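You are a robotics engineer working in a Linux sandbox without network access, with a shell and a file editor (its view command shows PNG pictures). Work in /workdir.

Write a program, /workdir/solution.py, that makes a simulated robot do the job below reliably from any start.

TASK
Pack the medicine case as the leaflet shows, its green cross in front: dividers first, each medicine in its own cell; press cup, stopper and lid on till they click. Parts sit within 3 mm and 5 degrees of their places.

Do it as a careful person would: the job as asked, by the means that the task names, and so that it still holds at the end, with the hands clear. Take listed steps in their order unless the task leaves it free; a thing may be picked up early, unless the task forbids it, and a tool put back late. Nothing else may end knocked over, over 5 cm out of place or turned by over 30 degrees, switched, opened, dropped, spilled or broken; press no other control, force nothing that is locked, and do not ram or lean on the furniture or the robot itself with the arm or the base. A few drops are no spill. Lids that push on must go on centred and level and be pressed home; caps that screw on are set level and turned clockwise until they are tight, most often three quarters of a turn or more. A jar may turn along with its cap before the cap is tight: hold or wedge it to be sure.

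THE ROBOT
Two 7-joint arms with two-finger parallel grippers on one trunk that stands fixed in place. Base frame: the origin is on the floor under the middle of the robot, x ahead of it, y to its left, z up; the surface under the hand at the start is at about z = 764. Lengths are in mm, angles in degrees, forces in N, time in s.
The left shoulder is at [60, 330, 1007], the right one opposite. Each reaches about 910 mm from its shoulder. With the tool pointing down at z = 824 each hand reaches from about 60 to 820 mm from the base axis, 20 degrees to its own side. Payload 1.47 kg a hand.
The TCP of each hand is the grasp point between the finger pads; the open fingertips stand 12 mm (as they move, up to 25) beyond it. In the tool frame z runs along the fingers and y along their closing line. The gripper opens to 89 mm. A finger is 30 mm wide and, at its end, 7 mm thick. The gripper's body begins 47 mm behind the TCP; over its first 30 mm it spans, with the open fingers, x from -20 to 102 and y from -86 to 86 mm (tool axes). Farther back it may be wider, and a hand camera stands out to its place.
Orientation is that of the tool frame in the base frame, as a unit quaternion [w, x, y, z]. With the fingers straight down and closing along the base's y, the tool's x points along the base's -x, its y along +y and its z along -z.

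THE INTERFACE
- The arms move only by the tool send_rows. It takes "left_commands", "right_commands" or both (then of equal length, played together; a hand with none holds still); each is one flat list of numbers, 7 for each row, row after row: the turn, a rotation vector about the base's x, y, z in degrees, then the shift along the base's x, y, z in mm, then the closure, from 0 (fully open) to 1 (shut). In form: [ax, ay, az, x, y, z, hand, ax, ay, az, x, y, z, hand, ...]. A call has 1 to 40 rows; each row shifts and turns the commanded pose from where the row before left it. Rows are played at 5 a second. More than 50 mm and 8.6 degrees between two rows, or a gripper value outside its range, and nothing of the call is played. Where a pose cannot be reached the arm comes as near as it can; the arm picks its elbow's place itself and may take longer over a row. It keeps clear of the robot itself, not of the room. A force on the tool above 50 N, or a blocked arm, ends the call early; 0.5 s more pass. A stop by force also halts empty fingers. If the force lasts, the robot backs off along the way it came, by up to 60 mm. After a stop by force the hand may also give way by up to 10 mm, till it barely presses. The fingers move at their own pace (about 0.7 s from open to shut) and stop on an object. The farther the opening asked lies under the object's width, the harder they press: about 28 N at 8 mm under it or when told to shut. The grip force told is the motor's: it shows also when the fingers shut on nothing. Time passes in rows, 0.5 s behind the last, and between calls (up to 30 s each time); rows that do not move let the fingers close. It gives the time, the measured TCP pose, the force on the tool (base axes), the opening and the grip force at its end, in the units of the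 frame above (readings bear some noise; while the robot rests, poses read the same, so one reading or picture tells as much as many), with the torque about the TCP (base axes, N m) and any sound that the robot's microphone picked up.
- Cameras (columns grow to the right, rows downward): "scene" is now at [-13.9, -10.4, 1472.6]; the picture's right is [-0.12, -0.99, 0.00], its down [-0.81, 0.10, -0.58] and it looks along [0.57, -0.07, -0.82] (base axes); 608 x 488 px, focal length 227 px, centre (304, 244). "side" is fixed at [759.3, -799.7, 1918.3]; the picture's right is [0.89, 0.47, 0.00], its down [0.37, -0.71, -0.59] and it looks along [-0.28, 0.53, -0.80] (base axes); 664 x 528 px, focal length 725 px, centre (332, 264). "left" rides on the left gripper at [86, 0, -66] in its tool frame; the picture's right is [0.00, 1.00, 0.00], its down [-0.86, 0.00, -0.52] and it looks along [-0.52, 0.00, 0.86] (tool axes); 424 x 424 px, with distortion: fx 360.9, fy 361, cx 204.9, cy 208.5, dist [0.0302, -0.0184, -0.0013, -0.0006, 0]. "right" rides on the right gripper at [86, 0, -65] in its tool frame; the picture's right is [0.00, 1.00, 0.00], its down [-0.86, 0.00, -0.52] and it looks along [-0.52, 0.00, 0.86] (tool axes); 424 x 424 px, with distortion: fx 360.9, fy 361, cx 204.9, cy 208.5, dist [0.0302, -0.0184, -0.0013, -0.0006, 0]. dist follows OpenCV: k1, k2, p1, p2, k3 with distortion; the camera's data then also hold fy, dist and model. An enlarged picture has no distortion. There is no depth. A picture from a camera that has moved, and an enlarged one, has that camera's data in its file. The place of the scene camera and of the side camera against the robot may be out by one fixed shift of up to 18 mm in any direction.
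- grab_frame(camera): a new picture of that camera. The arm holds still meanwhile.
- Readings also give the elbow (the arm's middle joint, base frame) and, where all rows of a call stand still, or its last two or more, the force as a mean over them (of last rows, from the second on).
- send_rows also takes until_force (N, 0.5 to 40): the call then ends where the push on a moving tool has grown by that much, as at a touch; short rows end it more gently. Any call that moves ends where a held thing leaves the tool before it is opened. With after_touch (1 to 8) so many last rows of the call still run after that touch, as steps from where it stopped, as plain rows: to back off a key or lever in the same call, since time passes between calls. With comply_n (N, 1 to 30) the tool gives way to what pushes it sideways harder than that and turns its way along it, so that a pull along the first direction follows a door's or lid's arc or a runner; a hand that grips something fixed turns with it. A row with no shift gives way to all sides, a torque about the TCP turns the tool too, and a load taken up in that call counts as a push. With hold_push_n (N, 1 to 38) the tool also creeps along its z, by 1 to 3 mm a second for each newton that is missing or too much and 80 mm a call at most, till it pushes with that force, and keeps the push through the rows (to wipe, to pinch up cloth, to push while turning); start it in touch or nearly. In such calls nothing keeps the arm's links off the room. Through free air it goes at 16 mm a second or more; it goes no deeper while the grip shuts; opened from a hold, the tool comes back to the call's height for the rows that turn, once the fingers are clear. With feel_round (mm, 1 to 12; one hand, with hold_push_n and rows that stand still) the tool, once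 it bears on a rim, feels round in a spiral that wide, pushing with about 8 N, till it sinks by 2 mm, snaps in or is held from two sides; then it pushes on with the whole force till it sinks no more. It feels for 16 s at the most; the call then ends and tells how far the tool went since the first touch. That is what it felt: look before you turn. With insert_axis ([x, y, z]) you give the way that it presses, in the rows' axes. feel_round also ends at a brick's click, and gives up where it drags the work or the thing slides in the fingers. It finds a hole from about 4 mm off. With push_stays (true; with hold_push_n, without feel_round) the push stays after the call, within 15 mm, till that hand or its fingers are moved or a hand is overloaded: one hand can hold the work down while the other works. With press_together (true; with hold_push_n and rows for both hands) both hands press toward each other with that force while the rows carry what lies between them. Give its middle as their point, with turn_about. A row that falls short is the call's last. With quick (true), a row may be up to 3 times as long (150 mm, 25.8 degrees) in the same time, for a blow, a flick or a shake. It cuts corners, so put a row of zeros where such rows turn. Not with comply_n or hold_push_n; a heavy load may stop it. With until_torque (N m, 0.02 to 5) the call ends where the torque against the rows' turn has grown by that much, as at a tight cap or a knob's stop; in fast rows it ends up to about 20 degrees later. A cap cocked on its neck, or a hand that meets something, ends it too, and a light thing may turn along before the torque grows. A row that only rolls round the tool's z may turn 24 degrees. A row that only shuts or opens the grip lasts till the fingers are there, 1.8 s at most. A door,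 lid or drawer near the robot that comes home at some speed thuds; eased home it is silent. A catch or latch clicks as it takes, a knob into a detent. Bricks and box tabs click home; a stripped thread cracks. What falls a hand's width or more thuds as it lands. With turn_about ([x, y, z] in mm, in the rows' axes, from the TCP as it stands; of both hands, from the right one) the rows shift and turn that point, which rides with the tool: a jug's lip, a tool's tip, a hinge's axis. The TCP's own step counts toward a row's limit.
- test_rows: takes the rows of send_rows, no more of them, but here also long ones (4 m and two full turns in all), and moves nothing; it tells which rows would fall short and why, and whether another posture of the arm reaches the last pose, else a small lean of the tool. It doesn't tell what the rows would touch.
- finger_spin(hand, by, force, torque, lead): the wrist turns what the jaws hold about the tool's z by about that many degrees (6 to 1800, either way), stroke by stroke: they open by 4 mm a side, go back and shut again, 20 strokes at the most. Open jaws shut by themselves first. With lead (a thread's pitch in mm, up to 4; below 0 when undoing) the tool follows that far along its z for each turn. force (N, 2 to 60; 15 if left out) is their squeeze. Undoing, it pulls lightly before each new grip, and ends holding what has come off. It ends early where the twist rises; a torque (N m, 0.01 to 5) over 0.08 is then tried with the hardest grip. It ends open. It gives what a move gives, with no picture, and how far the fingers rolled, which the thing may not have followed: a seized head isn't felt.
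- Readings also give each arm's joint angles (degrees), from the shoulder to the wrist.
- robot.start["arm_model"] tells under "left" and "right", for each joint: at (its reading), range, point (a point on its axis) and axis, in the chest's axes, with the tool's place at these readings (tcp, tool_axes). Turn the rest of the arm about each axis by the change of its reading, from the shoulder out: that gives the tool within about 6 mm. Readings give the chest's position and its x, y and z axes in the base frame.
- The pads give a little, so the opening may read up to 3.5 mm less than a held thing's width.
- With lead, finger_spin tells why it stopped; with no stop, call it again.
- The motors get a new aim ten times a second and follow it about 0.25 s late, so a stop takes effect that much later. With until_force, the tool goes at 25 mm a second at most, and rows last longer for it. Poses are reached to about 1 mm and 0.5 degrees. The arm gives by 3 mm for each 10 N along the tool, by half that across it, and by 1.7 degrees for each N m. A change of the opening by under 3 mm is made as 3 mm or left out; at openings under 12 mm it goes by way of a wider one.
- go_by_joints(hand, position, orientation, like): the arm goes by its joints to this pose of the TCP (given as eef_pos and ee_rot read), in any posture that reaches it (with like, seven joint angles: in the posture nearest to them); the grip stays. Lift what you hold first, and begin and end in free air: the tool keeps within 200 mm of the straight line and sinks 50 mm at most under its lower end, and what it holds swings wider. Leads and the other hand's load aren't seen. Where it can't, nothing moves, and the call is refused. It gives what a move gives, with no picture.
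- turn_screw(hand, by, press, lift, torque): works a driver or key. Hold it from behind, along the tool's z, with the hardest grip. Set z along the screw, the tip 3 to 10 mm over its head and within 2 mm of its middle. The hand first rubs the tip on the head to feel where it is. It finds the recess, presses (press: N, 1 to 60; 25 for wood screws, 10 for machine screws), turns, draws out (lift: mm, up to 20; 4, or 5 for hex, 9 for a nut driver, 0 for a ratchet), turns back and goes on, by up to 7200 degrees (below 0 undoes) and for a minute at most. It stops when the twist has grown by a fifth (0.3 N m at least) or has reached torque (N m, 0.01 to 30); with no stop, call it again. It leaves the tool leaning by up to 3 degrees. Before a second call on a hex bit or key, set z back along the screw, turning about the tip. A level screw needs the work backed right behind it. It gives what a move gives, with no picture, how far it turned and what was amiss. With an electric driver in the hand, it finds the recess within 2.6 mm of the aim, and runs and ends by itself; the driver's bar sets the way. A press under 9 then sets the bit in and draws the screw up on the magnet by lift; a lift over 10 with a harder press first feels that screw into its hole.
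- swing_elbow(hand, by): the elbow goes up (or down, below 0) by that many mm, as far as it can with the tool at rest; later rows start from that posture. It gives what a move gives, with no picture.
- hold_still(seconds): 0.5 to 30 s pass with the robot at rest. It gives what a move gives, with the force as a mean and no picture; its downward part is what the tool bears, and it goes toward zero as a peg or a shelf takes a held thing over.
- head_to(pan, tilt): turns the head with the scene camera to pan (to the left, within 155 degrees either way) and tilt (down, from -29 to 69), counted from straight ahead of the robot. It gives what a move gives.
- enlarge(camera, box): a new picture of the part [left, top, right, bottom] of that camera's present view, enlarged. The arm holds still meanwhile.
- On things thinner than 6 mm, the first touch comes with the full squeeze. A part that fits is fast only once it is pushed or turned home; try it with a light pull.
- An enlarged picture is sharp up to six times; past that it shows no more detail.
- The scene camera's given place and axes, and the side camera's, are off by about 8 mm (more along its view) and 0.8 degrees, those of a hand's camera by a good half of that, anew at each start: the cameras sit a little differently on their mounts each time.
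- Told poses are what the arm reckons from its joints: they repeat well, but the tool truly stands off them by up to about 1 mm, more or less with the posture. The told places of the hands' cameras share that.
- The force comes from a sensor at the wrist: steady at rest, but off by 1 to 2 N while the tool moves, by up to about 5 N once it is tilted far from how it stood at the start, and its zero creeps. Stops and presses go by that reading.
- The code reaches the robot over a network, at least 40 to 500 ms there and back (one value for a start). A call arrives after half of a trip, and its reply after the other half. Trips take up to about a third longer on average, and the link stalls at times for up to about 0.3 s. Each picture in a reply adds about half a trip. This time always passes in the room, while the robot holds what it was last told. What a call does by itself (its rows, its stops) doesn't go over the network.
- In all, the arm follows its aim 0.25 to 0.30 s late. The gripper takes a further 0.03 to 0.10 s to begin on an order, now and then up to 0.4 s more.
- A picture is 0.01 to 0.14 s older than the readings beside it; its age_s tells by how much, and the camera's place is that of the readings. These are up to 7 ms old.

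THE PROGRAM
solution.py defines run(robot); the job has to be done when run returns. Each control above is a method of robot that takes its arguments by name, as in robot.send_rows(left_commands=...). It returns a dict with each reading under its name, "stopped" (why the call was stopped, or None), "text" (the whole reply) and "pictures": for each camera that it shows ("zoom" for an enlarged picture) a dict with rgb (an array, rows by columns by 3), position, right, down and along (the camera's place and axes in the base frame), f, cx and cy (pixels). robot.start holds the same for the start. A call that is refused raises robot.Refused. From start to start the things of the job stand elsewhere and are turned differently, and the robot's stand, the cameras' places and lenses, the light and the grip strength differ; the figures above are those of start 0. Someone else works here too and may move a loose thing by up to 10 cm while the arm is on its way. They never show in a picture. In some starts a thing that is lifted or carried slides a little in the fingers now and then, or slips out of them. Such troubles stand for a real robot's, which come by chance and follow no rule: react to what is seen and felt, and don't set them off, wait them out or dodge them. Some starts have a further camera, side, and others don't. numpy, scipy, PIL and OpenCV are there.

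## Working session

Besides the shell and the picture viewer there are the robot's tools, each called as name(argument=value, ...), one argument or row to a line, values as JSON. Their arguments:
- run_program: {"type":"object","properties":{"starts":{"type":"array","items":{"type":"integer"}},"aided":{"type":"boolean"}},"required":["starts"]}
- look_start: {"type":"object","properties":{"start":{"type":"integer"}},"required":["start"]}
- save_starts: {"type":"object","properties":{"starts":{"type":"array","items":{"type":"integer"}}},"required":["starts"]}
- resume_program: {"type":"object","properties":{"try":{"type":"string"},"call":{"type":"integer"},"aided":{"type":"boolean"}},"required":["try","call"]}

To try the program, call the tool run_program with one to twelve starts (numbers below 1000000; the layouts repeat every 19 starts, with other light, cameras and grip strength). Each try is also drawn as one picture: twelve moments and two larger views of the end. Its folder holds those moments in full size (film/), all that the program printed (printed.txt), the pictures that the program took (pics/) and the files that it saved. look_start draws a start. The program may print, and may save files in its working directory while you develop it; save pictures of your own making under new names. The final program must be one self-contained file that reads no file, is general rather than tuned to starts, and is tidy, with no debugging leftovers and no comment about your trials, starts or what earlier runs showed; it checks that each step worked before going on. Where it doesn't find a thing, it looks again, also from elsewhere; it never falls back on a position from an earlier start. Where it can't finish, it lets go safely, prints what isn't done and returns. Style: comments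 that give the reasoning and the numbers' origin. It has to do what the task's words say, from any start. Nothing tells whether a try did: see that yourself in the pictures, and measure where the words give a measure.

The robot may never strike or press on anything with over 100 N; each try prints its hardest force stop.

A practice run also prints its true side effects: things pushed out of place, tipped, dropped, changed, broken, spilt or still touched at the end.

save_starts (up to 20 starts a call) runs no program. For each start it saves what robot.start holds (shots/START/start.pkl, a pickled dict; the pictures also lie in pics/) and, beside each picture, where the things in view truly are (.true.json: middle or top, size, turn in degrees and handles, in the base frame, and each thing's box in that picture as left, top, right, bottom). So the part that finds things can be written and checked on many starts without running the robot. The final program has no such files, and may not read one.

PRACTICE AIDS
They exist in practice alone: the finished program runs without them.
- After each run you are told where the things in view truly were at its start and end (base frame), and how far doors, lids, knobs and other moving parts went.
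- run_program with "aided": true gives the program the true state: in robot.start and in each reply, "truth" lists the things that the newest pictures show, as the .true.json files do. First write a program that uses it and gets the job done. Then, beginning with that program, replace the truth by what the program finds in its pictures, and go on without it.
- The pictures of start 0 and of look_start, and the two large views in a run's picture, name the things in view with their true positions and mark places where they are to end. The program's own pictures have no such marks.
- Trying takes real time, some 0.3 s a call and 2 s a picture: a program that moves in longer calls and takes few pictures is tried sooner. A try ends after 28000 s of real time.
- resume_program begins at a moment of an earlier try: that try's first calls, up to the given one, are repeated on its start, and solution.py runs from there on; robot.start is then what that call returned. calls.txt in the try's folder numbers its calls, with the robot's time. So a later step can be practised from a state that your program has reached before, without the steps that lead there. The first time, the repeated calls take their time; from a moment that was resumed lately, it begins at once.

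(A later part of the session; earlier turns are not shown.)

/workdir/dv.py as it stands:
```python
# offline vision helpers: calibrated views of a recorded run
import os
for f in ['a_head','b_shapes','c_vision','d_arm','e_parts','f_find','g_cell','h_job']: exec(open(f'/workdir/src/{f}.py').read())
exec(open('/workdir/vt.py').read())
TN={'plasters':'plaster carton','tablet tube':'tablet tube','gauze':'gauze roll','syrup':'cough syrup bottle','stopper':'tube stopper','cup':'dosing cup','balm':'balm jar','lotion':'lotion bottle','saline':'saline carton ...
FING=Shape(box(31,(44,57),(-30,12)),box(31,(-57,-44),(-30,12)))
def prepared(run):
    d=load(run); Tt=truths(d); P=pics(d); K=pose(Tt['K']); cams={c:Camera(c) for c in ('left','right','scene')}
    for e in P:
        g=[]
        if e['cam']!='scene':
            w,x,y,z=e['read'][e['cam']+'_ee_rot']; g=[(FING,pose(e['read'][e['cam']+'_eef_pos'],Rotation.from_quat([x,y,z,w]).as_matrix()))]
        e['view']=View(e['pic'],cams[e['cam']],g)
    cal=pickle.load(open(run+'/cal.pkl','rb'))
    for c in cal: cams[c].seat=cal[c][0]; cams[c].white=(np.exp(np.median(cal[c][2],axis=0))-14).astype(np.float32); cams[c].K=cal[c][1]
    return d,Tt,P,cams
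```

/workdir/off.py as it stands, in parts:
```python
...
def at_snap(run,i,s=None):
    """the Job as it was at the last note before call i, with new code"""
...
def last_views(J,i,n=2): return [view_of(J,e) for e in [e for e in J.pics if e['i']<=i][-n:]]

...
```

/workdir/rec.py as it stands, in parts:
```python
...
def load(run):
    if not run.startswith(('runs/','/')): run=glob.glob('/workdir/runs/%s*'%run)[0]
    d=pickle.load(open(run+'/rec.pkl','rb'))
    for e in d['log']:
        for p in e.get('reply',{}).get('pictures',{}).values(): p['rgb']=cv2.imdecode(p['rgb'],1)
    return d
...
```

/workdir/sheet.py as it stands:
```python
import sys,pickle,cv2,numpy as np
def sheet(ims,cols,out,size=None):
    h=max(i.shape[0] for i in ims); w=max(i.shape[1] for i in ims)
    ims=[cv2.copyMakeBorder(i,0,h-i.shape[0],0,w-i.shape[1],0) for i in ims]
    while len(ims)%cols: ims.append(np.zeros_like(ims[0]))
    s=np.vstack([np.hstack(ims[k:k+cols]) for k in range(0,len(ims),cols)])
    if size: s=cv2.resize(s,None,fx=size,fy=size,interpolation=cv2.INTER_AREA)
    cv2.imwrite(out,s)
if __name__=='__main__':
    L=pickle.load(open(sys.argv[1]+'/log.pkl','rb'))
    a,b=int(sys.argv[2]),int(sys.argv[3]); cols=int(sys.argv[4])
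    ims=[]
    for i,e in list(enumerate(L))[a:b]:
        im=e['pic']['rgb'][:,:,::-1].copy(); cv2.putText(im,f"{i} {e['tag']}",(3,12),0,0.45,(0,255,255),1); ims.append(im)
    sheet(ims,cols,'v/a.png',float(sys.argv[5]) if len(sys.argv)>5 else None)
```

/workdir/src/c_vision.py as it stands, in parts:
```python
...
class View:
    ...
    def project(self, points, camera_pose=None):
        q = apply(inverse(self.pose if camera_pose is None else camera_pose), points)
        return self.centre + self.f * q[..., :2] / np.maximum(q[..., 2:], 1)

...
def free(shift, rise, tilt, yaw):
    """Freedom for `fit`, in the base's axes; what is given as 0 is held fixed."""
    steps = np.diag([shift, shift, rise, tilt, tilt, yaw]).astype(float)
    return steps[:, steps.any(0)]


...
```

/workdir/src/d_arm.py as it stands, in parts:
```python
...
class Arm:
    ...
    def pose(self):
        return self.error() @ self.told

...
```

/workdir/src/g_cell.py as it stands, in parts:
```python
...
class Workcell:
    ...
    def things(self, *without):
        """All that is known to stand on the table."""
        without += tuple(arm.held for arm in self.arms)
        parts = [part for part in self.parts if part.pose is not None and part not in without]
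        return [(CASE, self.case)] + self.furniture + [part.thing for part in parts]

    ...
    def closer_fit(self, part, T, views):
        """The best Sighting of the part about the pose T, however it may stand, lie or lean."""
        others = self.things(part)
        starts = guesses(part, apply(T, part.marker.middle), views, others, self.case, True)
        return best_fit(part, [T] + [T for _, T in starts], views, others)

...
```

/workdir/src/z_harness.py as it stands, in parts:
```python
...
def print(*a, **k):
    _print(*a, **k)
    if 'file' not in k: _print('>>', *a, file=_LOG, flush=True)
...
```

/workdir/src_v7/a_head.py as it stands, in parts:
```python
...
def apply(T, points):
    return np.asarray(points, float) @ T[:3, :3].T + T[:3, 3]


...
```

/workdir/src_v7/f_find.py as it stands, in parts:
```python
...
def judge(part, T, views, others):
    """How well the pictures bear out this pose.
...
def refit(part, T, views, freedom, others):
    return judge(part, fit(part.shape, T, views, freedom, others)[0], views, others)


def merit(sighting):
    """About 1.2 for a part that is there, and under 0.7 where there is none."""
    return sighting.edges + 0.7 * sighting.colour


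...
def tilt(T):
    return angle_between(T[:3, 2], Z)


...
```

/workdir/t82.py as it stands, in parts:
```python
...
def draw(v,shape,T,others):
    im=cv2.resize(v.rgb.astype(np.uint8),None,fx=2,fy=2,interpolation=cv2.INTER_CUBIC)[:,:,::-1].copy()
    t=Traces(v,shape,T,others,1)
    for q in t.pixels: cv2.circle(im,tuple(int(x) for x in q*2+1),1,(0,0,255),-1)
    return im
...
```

```bash
cd /workdir && grep -n "eye drops" runs/026_start132/log.txt | head -14; cat t83.py; for r in runs/026_*; do echo $r calib $(grep -c calib $r/log.txt) low $(grep calib $r/log.txt | awk '$NF<=66' | wc -l) plans $(grep -c " plan " $r/log.txt) falsemeasure $(grep " measure " $r/log.txt | grep -c False) downs $(grep -c " down " $r/log.txt) refused $(grep -c refused $r/log.txt); done
```

```text
26:c81 t149 stock eye drops at [ 517.8 -393.1  772.2] tilt 0.0 e0.66 c0.75 s4.1
201:c531 t1013 measure eye drops at [ 517.7 -393.4  772.4] tilt 0.0 e0.68 c0.78 s2.0 True
202:c531 t1013 way up eye drops 0.0 10.1
203:c531 t1013 off eye drops [ -36.1 -379.3   -3.2] 0.0
204:c531 t1013 plan eye drops right 0.1 17.8 True False 0
205:c533 t1018 hover eye drops at [ 519.3 -392.4  772.7] tilt 0.0 e0.21 c0.00 s1.0
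206:>> eye drops: the eye drops is not where it was
207:c537 t1025 measure eye drops at [ 514.3 -394.   772.7] tilt 0.0 e0.20 c-0.00 s2.0 False
208:c537 t1025 stock eye drops at [ 565.1 -477.5  772.3] tilt 0.0 e0.73 c0.75 s2.0
209:c541 t1036 measure eye drops at [ 565.1 -477.1  772.5] tilt 0.0 e0.69 c0.78 s2.0 True
210:c541 t1036 way up eye drops 0.0 10.0
211:c541 t1036 off eye drops [  11.3 -463.    -3.1] 0.0
212:c541 t1036 plan eye drops right 0.1 17.8 True False 0
213:c543 t1042 hover eye drops at [ 565.2 -477.9  772.7] tilt 0.0 e0.65 c0.77 s1.0
import glob,re,pickle,numpy as np
np.set_printoptions(precision=1,suppress=True,linewidth=200)
for run in sorted(glob.glob('runs/02[0235]_*')+glob.glob('runs/019_*')):
    txt=open(run+'/log.txt').read()
    def zs(names): 
        o=[]
        for n in names:
            m=re.search(r'measure %s at \[(.*?)\] tilt ([\d.]+)'%n,txt)
            if m and float(m[2])<3: o.append(float(m[1].split()[2])-772)
        return np.array(o)
    c=re.search(r'off long divider \[(.*?)\]',txt); l=zs(['long divider'])
    case=l[0]-float(c[1].split()[2])-4 if len(l) else np.nan
    print(run[5:],'case %.1f'%case,'div',zs(['long divider','short divider 1','short divider 2','short divider 3']),'med',zs(['plasters','tablet tube','gauze','syrup','balm','lotion','saline','eye drops']))
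runs/026_start126 calib 16 low 0 plans 16 falsemeasure 0 downs 16 refused 0
runs/026_start128 calib 16 low 0 plans 24 falsemeasure 0 downs 34 refused 0
runs/026_start131 calib 16 low 0 plans 17 falsemeasure 0 downs 17 refused 0
runs/026_start132 calib 16 low 0 plans 16 falsemeasure 1 downs 15 refused 0
runs/026_start147 calib 16 low 0 plans 13 falsemeasure 13 downs 12 refused 0
runs/026_start148 calib 15 low 1 plans 18 falsemeasure 0 downs 17 refused 0
runs/026_start149 calib 16 low 1 plans 16 falsemeasure 1 downs 16 refused 0
runs/026_start150 calib 16 low 5 plans 18 falsemeasure 1 downs 17 refused 0
runs/026_start151 calib 16 low 0 plans 16 falsemeasure 0 downs 15 refused 0
runs/026_start152 calib 16 low 0 plans 18 falsemeasure 0 downs 23 refused 0
runs/026_start153 calib 16 low 0 plans 15 falsemeasure 0 downs 15 refused 0
runs/026_start154 calib 16 low 1 plans 15 falsemeasure 0 downs 15 refused 0
```

```bash
cd /workdir && grep calib runs/026_start150/log.txt; grep calib runs/026_start149/log.txt;  grep calib runs/026_start154/log.txt; sed -i "s#glob.glob('runs/02\[0235\]_\*')+glob.glob('runs/019_\*')#glob.glob('runs/02[256]_*')#" t83.py && python3 t83.py; grep -v "press\|stock\|calib" runs/026_start128/log.txt | sed -n 60,175p | cut -c1-170
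```

```text
c11 t25 calib  [527.   59.9 776.4] 68
c13 t28 calib  [528.7  61.3 776.9] 81
c16 t32 calib  [525.6  61.  775.9] 76
c19 t38 calib  [529.7  62.3 776.8] 71
c21 t41 calib  [531.3  61.3 777.3] 78
c24 t46 calib  [532.3  62.9 775.8] 74
c27 t50 calib  [532.3  57.6 777.2] 73
c29 t53 calib  [528.7  56.3 776.9] 78
c34 t63 calib  [527.3  57.8 773.1] 62
c36 t65 calib  [530.3  55.9 773. ] 65
c39 t69 calib  [530.5  56.7 774.8] 63
c42 t74 calib  [531.9  59.1 776.1] 57
c45 t78 calib  [533.2  59.3 773.7] 73
c48 t83 calib  [532.6  60.9 775.9] 65
c51 t86 calib  [531.1  62.2 773.2] 72
c53 t89 calib  [527.5  61.5 773. ] 76
c11 t24 calib  [634.4   6.4 777. ] 74
c13 t27 calib  [626.    4.4 776.2] 80
c16 t31 calib  [621.6   7.6 768.4] 76
c19 t37 calib  [621.   13.9 770.1] 77
c22 t41 calib  [621.3  13.4 775.1] 76
c25 t47 calib  [624.4  18.9 768.7] 77
c28 t51 calib  [628.7  19.7 775.4] 75
c30 t54 calib  [635.3  15.9 776.5] 78
c35 t65 calib  [624.1 -42.6 770.4] 49
c37 t68 calib  [624.5   7.4 770.6] 82
c40 t72 calib  [628.9   6.1 771. ] 78
c43 t77 calib  [631.8   7.7 770.8] 77
c46 t82 calib  [631.1   7.  770.8] 84
c49 t87 calib  [633.2  12.1 771.7] 71
c52 t91 calib  [632.9  12.6 770.7] 78
c54 t95 calib  [628.8  16.3 770.6] 82
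c11 t27 calib  [578.  -87.8 774.6] 61
c13 t30 calib  [581.4 -87.6 775.5] 75
c16 t36 calib  [579.9 -88.4 776.1] 67
c19 t43 calib  [582.5 -88.8 776.2] 72
c22 t48 calib  [584.3 -90.5 775.6] 75
c25 t55 calib  [584.4 -89.9 775.6] 73
c28 t60 calib  [582.7 -94.4 775.1] 71
c30 t64 calib  [577.9 -93.6 775. ] 75
c35 t76 calib  [580.7 -91.6 770.4] 74
c37 t80 calib  [582.1 -91.7 770.8] 71
c40 t86 calib  [583.7 -90.4 772.7] 77
c44 t93 calib  [583.2 -88.7 772.3] 75
c47 t99 calib  [582.6 -88.7 771. ] 83
c50 t105 calib  [581.5 -87.1 772.7] 74
c53 t110 calib  [580.5 -88.  770.8] 74
c55 t114 calib  [579.1 -89.9 770.5] 79
022_start125 case -0.5 div [-0.4 -0.1 -0.5 -0.1] med [ 0.   0.1  0.6  0.1 -0.1  0.3 -0.3  0. ]
022_start126 case -1.5 div [-3.3 -0.8 -2.6 -1. ] med [-0.4  0.1 -0.5 -0.8 -0.8 -0.3 -0.3  0.1]
022_start127 case -0.4 div [-0.4 -0.6 -0.4  0. ] med [-0.1  0.5  0.4  0.   0.5  0.2  0.   0.3]
022_start128 case -1.1 div [-0.6 -0.2 -1.2 -0.5] med [ 0.3 -1.   3.1  1.1  0.7 -0.9]
022_start129 case 0.8 div [-0.7  1.   0.1  0.3] med [0.1 0.2 1.  0.  0.5 0.7 0.7 1. ]
022_start130 case -1.1 div [-0.1 -0.2 -0.9 -1.2] med [-0.8 -0.1  1.1  0.3 -0.1 -0.5  0. ]
022_start131 case -1.2 div [-1.5 -1.3 -0.4 -0.8] med [-1.1  0.3 -0.4  0.2 -0.3  0.3]
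022_start132 case -0.3 div [0.5 0.4 0.  0.3] med [0.5 0.9 0.9 0.8 0.  0.6 0.3 0.6]
022_start133 case -0.8 div [-1.4  0.3  0.  -0.5] med [-0.1 -0.1  0.5 -0.2 -0.8  0. ]
022_start134 case -1.6 div [-0.7 -0.5 -0.7 -0.6] med [-0.2  0.5  0.3 -0.8  0.  -0.5  0.1]
022_start135 case -1.2 div [-0.2 -0.2 -0.3 -0.6] med [-0.5 -0.2  0.6  0.  -0.2  0.8  0.1  0. ]
022_start136 case -0.6 div [ 0.1 -0.4  0.4  0.8] med [ 0.   0.1  0.7  0.5  0.1  0.1 -0.4  0.3]
025_start147 case -2.3 div [-7.1 -2.4 -2.2 -4.6] med [-1.7 -1.  -1.3 -0.9 -2.  -1.7]
025_start148 case -0.3 div [-0.4  0.1  0.2 -0.1] med [ 0.   0.1  1.  -0.3  0.2  0.4  0.   0.6]
026_start126 case -0.2 div [ 0.5  0.9  0.1 -0.1] med [0.  0.5 0.4 0.2 0.  0.3 0.4 0.8]
026_start128 case 0.2 div [0.5 1.5 0.3 0. ] med [-0.2  0.3  0.7  0.1  0.1  0. ]
026_start131 case -0.8 div [-0.3 -0.5  0.  -0.2] med [-0.3  0.1 -1.7 -0.3 -1.  -0.9]
026_start132 case -0.1 div [0.3 0.1 0.1 0.3] med [0.1 0.3 0.4 0.6 0.3 0.3 0.4 0.4]
026_start147 case -0.6 div [-0.7 -0.1 -0.1 -0.6] med [-0.3  0.   0.2  0.3 -0.2  0.3]
026_start148 case 0.0 div [0.2 0.2 0.6 0.3] med [-0.1 -0.1  0.5 -0.2 -0.4 -0.1 -0.2  0.2]
026_start149 case -0.3 div [-0.2  0.3  0.6  0.2] med [ 0.   0.6  1.1  2.   0.1  0.6 -0.3]
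026_start150 case -0.7 div [-0.9 -0.3 -0.4 -0.2] med [-0.6  0.5  0.1  0.   0.1  0.1]
026_start151 case -0.2 div [ 0.3  0.4 -0.1  0.4] med [ 0.2  0.2  0.3 -0.1  0.1  0.   0.   0.1]
026_start152 case 0.1 div [0.  0.4 0.2 0.4] med [0.4 0.7 0.4 0.  0.  0.4]
026_start153 case -0.6 div [-0.6  0.   0.   0.4] med [-0.7  0.5 -0.2  0.6  0.4 -0.1  0.2]
026_start154 case 0.0 div [ 0.  -0.2  0.1  0.1] med [ 0.1 -0.2  0.7  0.1 -0.4 -0.2  0.2 -0.1]
c237 t441 plan tablet tube right 1.1 36 True False 0
c241 t449 hover tablet tube at [ 591.9 -419.9  773.5] tilt 0.0 e0.59 c0.73 s1.0
c244 t455 closed tablet tube False 36.3 18.7 [-0.1 -0.2  0.2 -0.   0.1  0. ]
c252 t467 held tablet tube at [607.6 -67.8 865.2] tilt 0.7 e0.67 c0.76 s1.9 [ 0.5  0.2  0.8 -0.   0.5 -0.2]
c255 t471 held tablet tube at [607.7 -66.7 816.1] tilt 0.1 e0.70 c0.75 s1.9 [-0.2 -0.2 -0.1  0.1 -0.2  0. ]
c257 t479 down tablet tube 0.7 [0.4 0.2 0.8] [ 0.2  0.   0.7  0.3 -0.1  0.1]
c262 t483 inspect tablet tube at [607.4 -66.9 776.8] tilt 0.0 e0.62 c0.63 s1.6
c262 t483 off tablet tube [0.1 0.  0.6] 0.2
c269 t496 measure gauze at [ 562.6 -180.4  772.7] tilt 0.0 e0.53 c0.61 s2.0 True
c269 t496 way up gauze 0.0 9.5
c269 t496 off gauze [ -45.1 -164.2   -3.4] 0.2
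c269 t496 plan gauze right 0.2 36 True False 0
c274 t504 hover gauze at [ 562.9 -180.6  773.6] tilt 0.0 e0.58 c0.53 s1.0
c277 t510 closed gauze False 35.9 10.8 [-0.2 -0.9 -0.5  0.1 -0.1 -0. ]
c284 t519 held gauze at [606.5 -16.4 856.1] tilt 0.3 e0.53 c0.73 s1.9 [-0.7  0.8  0.   0.   0.  -0.2]
c287 t523 held gauze at [607.2 -17.7 816.3] tilt 0.2 e0.53 c0.69 s1.9 [ 0.2  0.1 -0.5 -0.2 -0.2 -0. ]
c289 t530 down gauze 0.9 [0.2 0.3 0.2] [ 0.1 -0.4  0.9  0.1  0.1 -0. ]
c294 t534 inspect gauze at [607.3 -17.5 777.1] tilt 0.0 e0.50 c0.70 s1.7
c294 t534 off gauze [-0.1 -0.8  0.9] 0.2
c301 t548 measure syrup at [ 476.8 -284.4  772.1] tilt 0.0 e0.54 c0.58 s2.0 True
c301 t548 way up syrup 0.0 9.6
c301 t548 off syrup [-131.1 -318.5   -2.9] 0.2
c301 t548 plan syrup right 0.5 23.2 True False 0
c304 t555 hover syrup at [ 476.7 -283.9  772.9] tilt 0.0 e0.55 c0.61 s1.0
c307 t561 closed syrup False 22.6 27.7 [-0.  -0.7  0.5 -0.   0.2 -0.1]
  [c308 stopped] stopped in row 4 (right hand): the held thing left the tool; the commanded pose is now the
>> syrup: the right arm stopped: stopped in row 4 (right hand): the held thing left the tool; the commanded pose is now the measured one
c325 t592 measure syrup at [ 478.2 -304.2  792. ] tilt 89.4 e0.56 c0.62 s4.0 True
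c325 t592 way up syrup 89.4 1.1
c332 t604 measure syrup at [ 478.3 -304.   792.1] tilt 89.3 e0.58 c0.61 s2.0 True
c332 t604 way up syrup 89.3 1.8
c332 t604 off syrup [-128.7 -375.1  -20.5] 89.5
c332 t604 plan syrup right 2.8 40 False False 1
c337 t623 hover syrup at [ 478.1 -303.3  791.7] tilt 89.3 e0.61 c0.62 s1.0
c340 t629 closed syrup False 38.2 21.6 [ 0.5 -0.9  0.1  0.1  0.  -0.1]
c348 t641 held syrup at [ 470.1 -268.6  823.5] tilt 90.2 e0.56 c0.54 s1.4 [-1.1  1.4 -0.4 -0.2 -0.2 -0.3]
c351 t643 held syrup at [ 470.9 -267.   801.4] tilt 90.2 e0.53 c0.53 s1.4 [ 0.   0.2 -0.   0.   0.2  0.1]
c353 t648 down syrup -0.2 [-0.2  0.1  1. ] [ 0.3 -0.5 -0.2 -0.3 -0.4 -0. ]
c362 t663 measure syrup at [ 471.8 -266.3  790.9] tilt 88.9 e0.54 c0.62 s2.0 True
c362 t663 way up syrup 88.9 2.4
c362 t663 off syrup [ -99.  -300.7  -21.5] 88.9
c362 t663 plan syrup right 9.1 40 False False 29
c364 t672 hover syrup at [ 471.3 -265.8  791. ] tilt 88.9 e0.59 c0.57 s1.0
c367 t678 closed syrup False 38.2 21.7 [ 0.  -0.7 -0.1  0.1 -0.  -0.2]
c377 t693 held syrup at [ 507.8 -268.2  803.1] tilt 0.9 e0.69 c0.55 s1.3 [ 0.   1.3  0.3 -0.3 -0.4 -0.4]
c380 t696 held syrup at [ 508.4 -266.9  781.7] tilt 0.4 e0.69 c0.55 s1.4 [ 0.6  0.5  0.4 -0.1  0.2 -0.1]
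c382 t700 down syrup 0.0 [0.1 0.1 1. ] [ 0.6  0.1  0.  -0.2  0.2 -0.2]
c392 t717 measure syrup at [ 508.9 -265.5  772. ] tilt 0.0 e0.56 c0.62 s2.0 True
c392 t717 way up syrup 0.0 3.0
c392 t717 off syrup [ -99.  -299.6   -2.9] 0.2
c392 t717 plan syrup right 0.5 23.2 True False 0
c394 t721 hover syrup at [ 509.  -265.4  772.9] tilt 0.0 e0.51 c0.59 s1.0
c397 t727 closed syrup False 22.2 22.2 [-0.1 -0.6 -0.  -0.   0.1  0.1]
c405 t738 held syrup at [608.7  34.2 856.5] tilt 0.1 e0.56 c0.63 s1.6 [-0.1  0.1  0.2  0.8  0.5 -0.2]
c408 t742 held syrup at [608.6  34.5 817. ] tilt 1.0 e0.61 c0.57 s1.6 [ 0.3  0.2 -0.  -0.1 -0.1 -0.1]
c410 t750 down syrup -0.1 [0.1 0.2 0.9] [ 0.4  0.1 -0.1 -0.1  0.   0.2]
c415 t754 inspect syrup at [608.2  34.9 775.6] tilt 0.0 e0.52 c0.62 s1.6
c415 t754 off syrup [ 0.8  0.6 -0. ] 0.2
c427 t776 measure stopper at [ 765.6 -191.3  773.4] tilt 0.0 e0.55 c0.88 s2.0 True
c427 t776 way up stopper 0.0 9.5
c427 t776 off stopper [ 158.7 -124.1  -53.6] 0.0
c427 t776 off stopper [ 158.7 -124.1  -53.6] 0.0
c427 t776 plan stopper right 3.7 36 True False 10
c429 t781 hover stopper at [ 765.6 -191.   774.1] tilt 0.0 e0.63 c0.83 s1.0
c432 t788 closed stopper False 35.1 27.3 [-0.4 -0.2 -0.2 -0.2 -0.2  0.1]
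c440 t801 held stopper at [607.  -68.1 867.7] tilt 0.2 e0.63 c0.82 s1.9 [ 1.   0.3  0.1  0.2 -0.1  0.1]
c443 t805 held stopper at [607.7 -67.6 838.8] tilt 0.2 e0.67 c0.80 s1.9 [ 0.3  0.   0.  -0.2  0.2 -0. ]
c445 t809 down stopper 1.9 [ 0.1 -0.1  0.7] [ 0.5 -0.7  1.9  0.1  0.2  0.2]
  [c449 heard] snap
c455 t822 inspect tablet tube at [607.7 -67.3 777.3] tilt 0.0 e0.62 c0.81 s2.0
c455 t822 off tablet tube [ 0.2 -0.1  1.3] 0.2
c467 t842 measure cup at [ 805.3 -291.1  770.1] tilt 23.9 e0.67 c0.86 s2.0 True
c467 t842 way up cup 23.9 9.1
c467 t842 off cup [ 200.3 -326.   -64. ] 23.9
c467 t842 off cup [ 200.3 -326.   -64. ] 23.9
c467 t842 plan cup right 8.1 29.5 True False 16
c469 t848 hover cup at [ 805.  -291.2  770.4] tilt 23.9 e0.81 c0.83 s1.0
c472 t854 closed cup False 30.4 16.7 [-0.   0.3  0.8 -0.  -0.1 -0.1]
c481 t867 held cup at [609.6  34.3 873.9] tilt 1.5 e0.71 c0.87 s1.8 [-0.4  0.5 -0.5  0.5  0.5  0.3]
c484 t870 held cup at [609.6  37.1 855.4] tilt 1.3 e0.72 c0.87 s1.8 [-0.  -0.1 -0.6  0.2 -0.   0.1]
c486 t876 down cup 1.9 [-0.1 -0.2  0.8] [ 0.4 -0.3  1.9  0.   0.2  0.2]
c500 t892 inspect cup at [610.5  35.5 836. ] tilt 6.0 e0.44 c0.66 s1.1
c500 t892 off cup [2.3 1.2 2.5] 6.0
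c507 t904 measure cup at [608.9  29.5 845. ] tilt 73.2 e0.43 c0.76 s1.4 True
c507 t904 way up cup 73.2 0.0
c507 t904 off cup [1.1 3.9 4.8] 73.2
c507 t904 off cup [1.1 3.9 4.8] 73.2
c507 t904 plan cup left 7.9 29.6 True False 43
c513 t918 hover cup at [610.7  34.6 844.8] tilt 73.2 e0.47 c0.70 s1.0
c516 t924 closed cup False 29.6 18.6 [-0.1  0.4  0.3  0.1 -0.1 -0.1]
c525 t938 held cup at [614.3  44.  867.5] tilt 15.1 e0.48 c0.57 s1.2 [ 5.6  0.4  9.9 -1.2 13.5 -0.3]
c528 t942 held cup at [610.   31.9 854.5] tilt 14.7 e0.40 c0.64 s1.7 [ -4.    1.4  -0.8  -0.2 -16.2  -0.1]
c530 t948 down cup 19.5 [ 0.4 -0.3  1.2] [ 0.4 -0.6 19.5 -0.1  0.   0.1]
c531 t949 down cup 19.3 [ 0.4 -0.1  0.5] [ 0.1  0.8 19.3  0.   0.2  0.3]
c534 t950 held cup at [613.9  42.5 863.5] tilt 20.1 e0.60 c0.50 s0.9 [ 9.3  1.5 -5.4 -0.5 18.8 -0.2]
c536 t956 down cup 24.2 [-0.2 -1.6 -6.6] [ 0.1 -0.  24.2 -0.4 -0.5 -0.1]
c537 t958 down cup 24.3 [ 0.  -1.2 -5.8] [-0.4  0.1 24.3 -0.2  0.   0. ]
c540 t959 held cup at [606.8  34.5 855.4] tilt 7.5 e0.42 c0.77 s1.7 [-5.3 -2.1  0.8 -0.4  6.1 -0.1]
c542 t964 down cup 22.7 [ 0.2 -0.5 -2. ] [ 0.  -1.  22.7  0.2 -0.1 -0.3]
c543 t966 down cup 22.8 [ 0.3 -0.2 -2.3] [-0.5  0.6 22.8  0.1  0.1 -0.2]
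c546 t967 held cup at [611.4  38.2 859. ] tilt 30.9 e0.39 c0.84 s1.7 [ 2.3 -0.8 -2.8  1.8 29.3 -0.3]
c548 t973 down cup 25.7 [ 0.4 -1.6 -6.3] [ 1.   0.9 25.7 -0.  -0.1  0. ]
c549 t974 down cup 25.3 [ 0.5 -1.9 -6.8] [-1.2 -0.5 25.3 -0.2 -0.1 -0.1]
c552 t975 held cup at [617.2  40.4 859.5] tilt 36.3 e0.49 c0.75 s1.8 [ 3.5  1.7 -1.5  1.1 35.  -1.2]
c554 t982 down cup 20.1 [0.1 0.5 1.1] [-0.3  0.2 20.1  0.2  0.5  0.1]
c555 t983 down cup 19.9 [0.2 0.1 0.5] [ 0.7 -1.  19.9  0.2  0.2  0. ]
c558 t984 held cup at [615.3  33.2 854. ] tilt 3.8 e0.67 c0.69 s1.8 [ 1.1  0.3  1.2 -0.4  2.4  0.7]
c560 t988 down cup 16.6 [0.  0.3 0.8] [-0.1  0.9 16.6 -0.2 -0.2 -0.1]
c561 t990 down cup 16.2 [0.  0.  0.4] [ 0.1 -0.4 16.2 -0.2 -0.2 -0.1]
c564 t990 held cup at [615.4  34.2 856.4] tilt 0.8 e0.69 c0.66 s1.8 [-0.1 -0.   0.  -0.  -1.   0.1]
c566 t996 down cup 1.0 [ 0.  -0.2  1.9] [0.  0.7 1.  0.3 0.2 0.2]
c577 t1009 inspect cup at [611.   31.6 833.8] tilt 6.0 e0.59 c0.64 s0.9
c577 t1009 off cup [-1.1  0.2  1.6] 6.0
c589 t1029 measure cup at [613.5  35.2 835.2] tilt 0.0 e0.84 c0.77 s2.2 True
c589 t1029 way up cup 0.0 0.5
c589 t1029 off cup [1.1 0.3 2.5] 0.0
```

```bash
cd /workdir && grep -n "" runs/026_start128/log.txt | grep -v stock | awk -F: '$1>150' | sed -n '/c467 t842 measure cup/,/c700/p' | cut -c1-175 | grep -v "c5[3-6][0-9] t" | head -90; cat > /tmp/q.py <<'EOF'
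exec(open('/workdir/off.py').read())
d=load('runs/026_start128'); last=None
for k in range(470,700):
    r=d['log'][k].get('reply',{}); t=[(t['name'][:6],t['centre'],t.get('tilt')) for t in r.get('truth') or [] if t['name'] in('dosing cup','cough syrup bottle')]
    if t and t!=last and d['log'][k]['call']=='enlarge': print(k+1,t); last=t
EOF
python3 /tmp/q.py; cat /tmp/s.py
```

```text
167:c467 t842 measure cup at [ 805.3 -291.1  770.1] tilt 23.9 e0.67 c0.86 s2.0 True
168:c467 t842 way up cup 23.9 9.1
169:c467 t842 off cup [ 200.3 -326.   -64. ] 23.9
170:c467 t842 off cup [ 200.3 -326.   -64. ] 23.9
171:c467 t842 plan cup right 8.1 29.5 True False 16
172:c469 t848 hover cup at [ 805.  -291.2  770.4] tilt 23.9 e0.81 c0.83 s1.0
173:c472 t854 closed cup False 30.4 16.7 [-0.   0.3  0.8 -0.  -0.1 -0.1]
174:c481 t867 held cup at [609.6  34.3 873.9] tilt 1.5 e0.71 c0.87 s1.8 [-0.4  0.5 -0.5  0.5  0.5  0.3]
175:c484 t870 held cup at [609.6  37.1 855.4] tilt 1.3 e0.72 c0.87 s1.8 [-0.  -0.1 -0.6  0.2 -0.   0.1]
176:c486 t876 down cup 1.9 [-0.1 -0.2  0.8] [ 0.4 -0.3  1.9  0.   0.2  0.2]
177:c487 t877 press  2.9 0.7 [ 0.1  0.1  0.   0.1 -0.1 -0. ] [0. 0.] 0
178:c488 t879 press  6.1 0.5 [-0.1 -0.   0.   0.2 -0.3 -0. ] [0.4 0.3] 0
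179:c489 t880 press  10.9 0.5 [ 0.9  0.7  0.  -0.  -0.2 -0.1] [-1.6 -0.6] 0
180:c490 t882 press  13.5 0.2 [ 1.   0.3  0.   0.1 -0.   0. ] [-0.1  0.3] 0
181:c491 t883 press  13.9 -0.8 [ 0.4 -0.4  0.  -0.   0.  -0.1] [1.2 1.4] 0
182:c492 t884 press  13.7 -1.3 [ 0.1 -0.5  0.  -0.   0.  -0.1] [1.3 0.9] 0
183:c493 t885 press  13.7 -3.4 [-0.4 -0.6  0.  -0.2  0.   0. ] [1.4 0.6] 0
184:c494 t886 press  13.8 -4.2 [-0.6 -0.6  0.  -0.2  0.   0. ] [1.4 0.6] 0
185:c500 t892 inspect cup at [610.5  35.5 836. ] tilt 6.0 e0.44 c0.66 s1.1
186:c500 t892 off cup [2.3 1.2 2.5] 6.0
187:c507 t904 measure cup at [608.9  29.5 845. ] tilt 73.2 e0.43 c0.76 s1.4 True
188:c507 t904 way up cup 73.2 0.0
189:c507 t904 off cup [1.1 3.9 4.8] 73.2
190:c507 t904 off cup [1.1 3.9 4.8] 73.2
191:c507 t904 plan cup left 7.9 29.6 True False 43
192:c513 t918 hover cup at [610.7  34.6 844.8] tilt 73.2 e0.47 c0.70 s1.0
193:c516 t924 closed cup False 29.6 18.6 [-0.1  0.4  0.3  0.1 -0.1 -0.1]
194:c525 t938 held cup at [614.3  44.  867.5] tilt 15.1 e0.48 c0.57 s1.2 [ 5.6  0.4  9.9 -1.2 13.5 -0.3]
195:c528 t942 held cup at [610.   31.9 854.5] tilt 14.7 e0.40 c0.64 s1.7 [ -4.    1.4  -0.8  -0.2 -16.2  -0.1]
218:c570 t1002 press  13.4 -0.9 [ 0.5 -0.1  0.   0.2  0.2  0.2] [0.8 0.6] 0
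219:c571 t1003 press  15.0 -0.6 [ 0.6 -0.   0.   0.2 -0.2 -0.3] [1.1 0.4] 0
220:c577 t1009 inspect cup at [611.   31.6 833.8] tilt 6.0 e0.59 c0.64 s0.9
221:c577 t1009 off cup [-1.1  0.2  1.6] 6.0
222:c589 t1029 measure cup at [613.5  35.2 835.2] tilt 0.0 e0.84 c0.77 s2.2 True
223:c589 t1029 way up cup 0.0 0.5
224:c589 t1029 off cup [1.1 0.3 2.5] 0.0
225:c589 t1029 off cup [1.1 0.3 2.5] 0.0
226:c593 t1040 press  4.2 4.1 [-0.1 -0.2  0.  -0.  -0.1  0. ] [0.2 1. ] 0
227:c594 t1042 press  6.9 4.0 [ 0.5  0.1  0.  -0.1 -0.3  0. ] [-0.6  0.8] 0
228:c595 t1043 press  11.4 3.5 [ 0.8 -0.3  0.   0.1  0.1 -0. ] [-0.5  1.6] 0
229:c596 t1045 press  18.3 3.2 [ 0.9 -0.1  0.  -0.2  0.3  0.1] [-0.1  1.2] 0
230:  [c597 heard] snap
231:c597 t1047 press  23.0 2.3 [ 0.4 -0.5  0.   0.   0.4  0.1] [0.7 0.9] 1
232:c604 t1057 measure syrup at [613.3  35.4 776.6] tilt 0.0 e0.80 c0.64 s2.0 True
233:c604 t1057 way up syrup 0.0 4.4
234:c604 t1057 off syrup [5.1 0.8 0.8] 0.2
235:c604 t1057 plan syrup left 0.0 29.6 True False 0
236:c606 t1065 hover syrup at [614.2  35.7 777.5] tilt 0.0 e0.75 c0.83 s1.0
237:c609 t1071 closed syrup False 30.4 16.6 [-0.1 -0.3 -0.5 -0.1 -0.1  0.1]
238:  [c610 stopped] stopped in row 4 (left hand): the held thing left the tool; the commanded pose is now the 
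239:>> syrup: the left arm stopped: stopped in row 4 (left hand): the held thing left the tool; the commanded pose is now the measured one
241:c626 t1095 measure syrup at [613.   37.3 776.7] tilt 0.0 e0.77 c0.85 s4.0 True
242:c626 t1095 way up syrup 0.0 2.0
243:c631 t1106 measure syrup at [613.2  37.  776.9] tilt 0.0 e0.77 c0.87 s2.0 True
244:c631 t1106 way up syrup 0.0 3.6
245:c631 t1106 off syrup [4.7 2.8 0.5] 0.2
246:c631 t1106 plan syrup left 0.1 29.6 True False 0
247:c636 t1114 hover syrup at [613.8  37.7 777.7] tilt 0.0 e0.85 c0.83 s1.0
248:c639 t1121 closed syrup False 29.6 16.4 [ 0.  -0.1 -0.2  0.1 -0.2 -0. ]
249:c644 t1128 held syrup at [607.8  34.  855.9] tilt 1.2 e0.68 c0.87 s1.8 [-0.7 -0.6  0.6  1.2 -0.1  0.3]
250:c647 t1131 held syrup at [608.7  34.  814.7] tilt 0.4 e0.63 c0.87 s1.8 [ 0.4  0.3 -0.5 -0.1  0.1  0. ]
251:c649 t1139 down syrup 1.3 [-0.1 -0.1  1.1] [ 0.4 -0.5  1.3 -0.  -0.2  0.2]
252:c654 t1143 inspect syrup at [608.9  33.9 776.5] tilt 0.0 e0.70 c0.86 s2.0
253:c654 t1143 off syrup [ 0.4 -0.9  0.7] 0.2
254:c661 t1156 measure balm at [ 549.5 -348.3  772.1] tilt 0.0 e0.52 c0.72 s2.0 True
255:c661 t1156 way up balm 0.0 9.5
256:c661 t1156 off balm [  -3.1 -231.4   -3.3] 0.2
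257:c661 t1156 plan balm right 0.0 30 True False 0
258:c664 t1164 hover balm at [ 549.4 -348.1  772.4] tilt 0.0 e0.46 c0.71 s1.0
259:c667 t1170 closed balm False 29.6 22.8 [ 0.1  0.5  0.3  0.  -0.2 -0.1]
260:c673 t1179 held balm at [ 552.  -119.7  865.5] tilt 0.6 e0.58 c0.74 s1.7 [-0.2  1.2  0.8 -0.2  0.1 -0. ]
261:c676 t1184 held balm at [ 553.  -117.5  815.8] tilt 0.3 e0.57 c0.72 s1.7 [-0.2 -0.   0.2 -0.  -0.1 -0.1]
262:c678 t1192 down balm 0.3 [0.4 0.  0.8] [ 0.5 -0.3  0.3  0.1  0.1  0.3]
263:c683 t1196 inspect balm at [ 553.6 -118.1  776.3] tilt 0.0 e0.57 c0.76 s1.4
264:c683 t1196 off balm [ 0.8 -0.6  0.3] 0.2
265:c690 t1210 measure lotion at [ 472.6 -437.2  772. ] tilt 0.0 e0.56 c0.77 s2.0 True
266:c690 t1210 way up lotion 0.0 9.8
267:c690 t1210 off lotion [ -80.8 -370.4   -2.8] 0.2
268:c690 t1210 plan lotion right 0.0 22.8 True False 0
269:c692 t1216 hover lotion at [ 472.6 -437.1  772.5] tilt 0.0 e0.55 c0.77 s1.0
270:c695 t1222 closed lotion False 22.6 23.4 [-0.4  0.1  0.2  0.1 -0.2  0.1]
271:  [c696 stopped] stopped in row 4 (right hand): the held thing left the tool; the commanded pose is now the
272:>> lotion: the right arm stopped: stopped in row 4 (right hand): the held thing left the tool; the commanded pose is now the measured one
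274:c709 t1245 measure lotion at [ 472.8 -438.9  772.4] tilt 0.0 e0.54 c0.78 s4.0 True
275:c709 t1245 way up lotion 0.0 1.3
276:c714 t1255 measure lotion at [ 472.9 -438.8  772.3] tilt 0.0 e0.59 c0.74 s2.0 True
277:c714 t1255 way up lotion 0.0 2.1
278:c714 t1255 off lotion [ -80.4 -371.9   -2.8] 0.2
279:c714 t1255 plan lotion right 0.0 22.8 True False 0
280:c717 t1263 hover lotion at [ 472.8 -438.7  772.6] tilt 0.0 e0.56 c0.78 s1.0
480 [('cough ', [608.0, 36.0, 813.0], 0), ('dosing', [609.0, 34.0, 883.0], 1)]
483 [('cough ', [608.0, 36.0, 813.0], 0), ('dosing', [609.0, 37.0, 864.0], 1)]
499 [('cough ', [609.0, 37.0, 813.0], 0), ('dosing', [609.0, 37.0, 845.0], 0)]
524 [('cough ', [609.0, 37.0, 813.0], 0), ('dosing', [610.0, 37.0, 880.0], 75)]
527 [('cough ', [609.0, 37.0, 813.0], 0), ('dosing', [608.0, 32.0, 869.0], 61)]
533 [('cough ', [609.0, 37.0, 813.0], 0), ('dosing', [606.0, 36.0, 868.0], 81)]
539 [('cough ', [610.0, 37.0, 813.0], 0), ('dosing', [605.0, 33.0, 866.0], 79)]
545 [('cough ', [611.0, 37.0, 813.0], 0), ('dosing', [610.0, 36.0, 867.0], 73)]
551 [('cough ', [612.0, 35.0, 813.0], 0), ('dosing', [614.0, 40.0, 867.0], 43)]
557 [('cough ', [611.0, 34.0, 813.0], 0), ('dosing', [615.0, 37.0, 863.0], 5)]
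563 [('cough ', [611.0, 34.0, 813.0], 0), ('dosing', [615.0, 39.0, 865.0], 1)]
576 [('cough ', [613.0, 36.0, 813.0], 0), ('dosing', [613.0, 36.0, 845.0], 0)]
602 [('cough ', [613.0, 36.0, 813.0], 0), ('dosing', [613.0, 36.0, 843.0], 0)]
615 [('cough ', [612.0, 38.0, 813.0], 0), ('dosing', [612.0, 38.0, 843.0], 0)]
643 [('cough ', [608.0, 34.0, 893.0], 1), ('dosing', [609.0, 34.0, 924.0], 1)]
644 [('cough ', [608.0, 34.0, 893.0], 1), ('dosing', [608.0, 34.0, 924.0], 1)]
646 [('cough ', [608.0, 35.0, 852.0], 0), ('dosing', [608.0, 35.0, 882.0], 0)]
653 [('cough ', [608.0, 34.0, 813.0], 0), ('dosing', [608.0, 34.0, 843.0], 0)]
import sys; sys.path.insert(0,'/workdir')
from sheet import sheet
import cv2,json
run=sys.argv[1]; ims=[]
for n in sys.argv[3:]:
    im=cv2.imread(f'{run}/pics/{int(n):03d}_zoom.png'); im=cv2.resize(im,(480,480),interpolation=cv2.INTER_AREA); cv2.putText(im,n,(3,16),0,0.6,(0,255,255),2); ims.append(im)
sheet(ims,int(sys.argv[2]),'/workdir/v/a.png')
```

```bash
cd /workdir && cat > t92.py <<'EOF'
exec(open('/workdir/off.py').read())
from sheet import sheet
d=load('runs/026_start128'); s=[q for q in d['snaps'] if q['i']==507][0]
J=at_snap(d,507,s); p=J.P['cup']; ims=[]
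for i in (500,507):
    V=last_views(J,i); oth=J.things(p); T=pose([609,36.5,835.3])
    print(i,'syrup',J.P['syrup'].pose[:3,3],'prior',p.pose[:3,3],tilt(p.pose))
    r=refit(p,T,V,free(2,2,0,0),oth); print(' true',r.pose[:3,3],r[1:],merit(r)); 
    b=J.closer_fit(p,p.pose,V); print(' best',b.pose[:3,3],tilt(b.pose),b[1:],merit(b))
    for v in V:
        print('   ',judge(p,r.pose,[v],oth)[1:],judge(p,b.pose,[v],oth)[1:],v.eye,v.pose[:3,2])
        c=v.project(apply(T,p.shape.middle)).astype(int); k=3; w=70
        for TT in (r.pose,b.pose):
            im=draw(v,p.shape,TT,others=oth,k=k); im=cv2.copyMakeBorder(im,w*k,w*k,w*k,w*k,0); ims.append(im[c[1]*k:(c[1]+2*w)*k,c[0]*k:(c[0]+2*w)*k])
sheet(ims,4,'v/a.png')
EOF
OMP_NUM_THREADS=1 python3 t92.py
```

```text
500 syrup [608.25  34.9  775.2 ] prior [610.45  35.54 835.99] 5.971748298953227
 true [609.06  36.77 835.87] (0.7930984104580239, 0.7998294234275818, 1.0523173809051514) 1.352979006857331
 best [609.06  36.77 835.87] 0.0 (0.7916080281898927, 0.8003555536270142, 1.0510826110839844) 1.3518569157288027
    (0.7926125086798946, 0.7360789179801941, 0.43016761541366577) (0.7815813574868413, 0.7330389022827148, 0.43016761541366577) [ 613.85   46.38 1018.66] [ 0.07  0.16 -0.98]
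    (0.7933541482359867, 0.7409687042236328, 0.6221498250961304) (0.7968852232967617, 0.7439883947372437, 0.6209150552749634) [ 613.66  386.83 1125.43] [-0.01 -0.82 -0.57]
507 syrup [608.25  34.9  775.2 ] prior [610.45  35.54 835.99] 5.971748298953227
 true [609.32  36.29 834.98] (0.8503181181226405, 0.7698098421096802, 1.1030372381210327) 1.3891850075994165
 best [609.33  36.27 834.98] 0.0 (0.8312501082238375, 0.7765231728553772, 1.1174484491348267) 1.3748163292226014
    (0.8533157312195397, 0.7458584904670715, 0.6322580575942993) (0.8532670796197306, 0.7528100609779358, 0.6410256624221802) [ 614.96  165.36 1027.43] [-0.01 -0.54 -0.84]
    (0.8468052902747116, 0.6720636487007141, 0.4707792103290558) (0.8058459104593454, 0.6786230802536011, 0.4764227569103241) [ 557.76  -62.13 1036.23] [ 0.27  0.47 -0.84]
```

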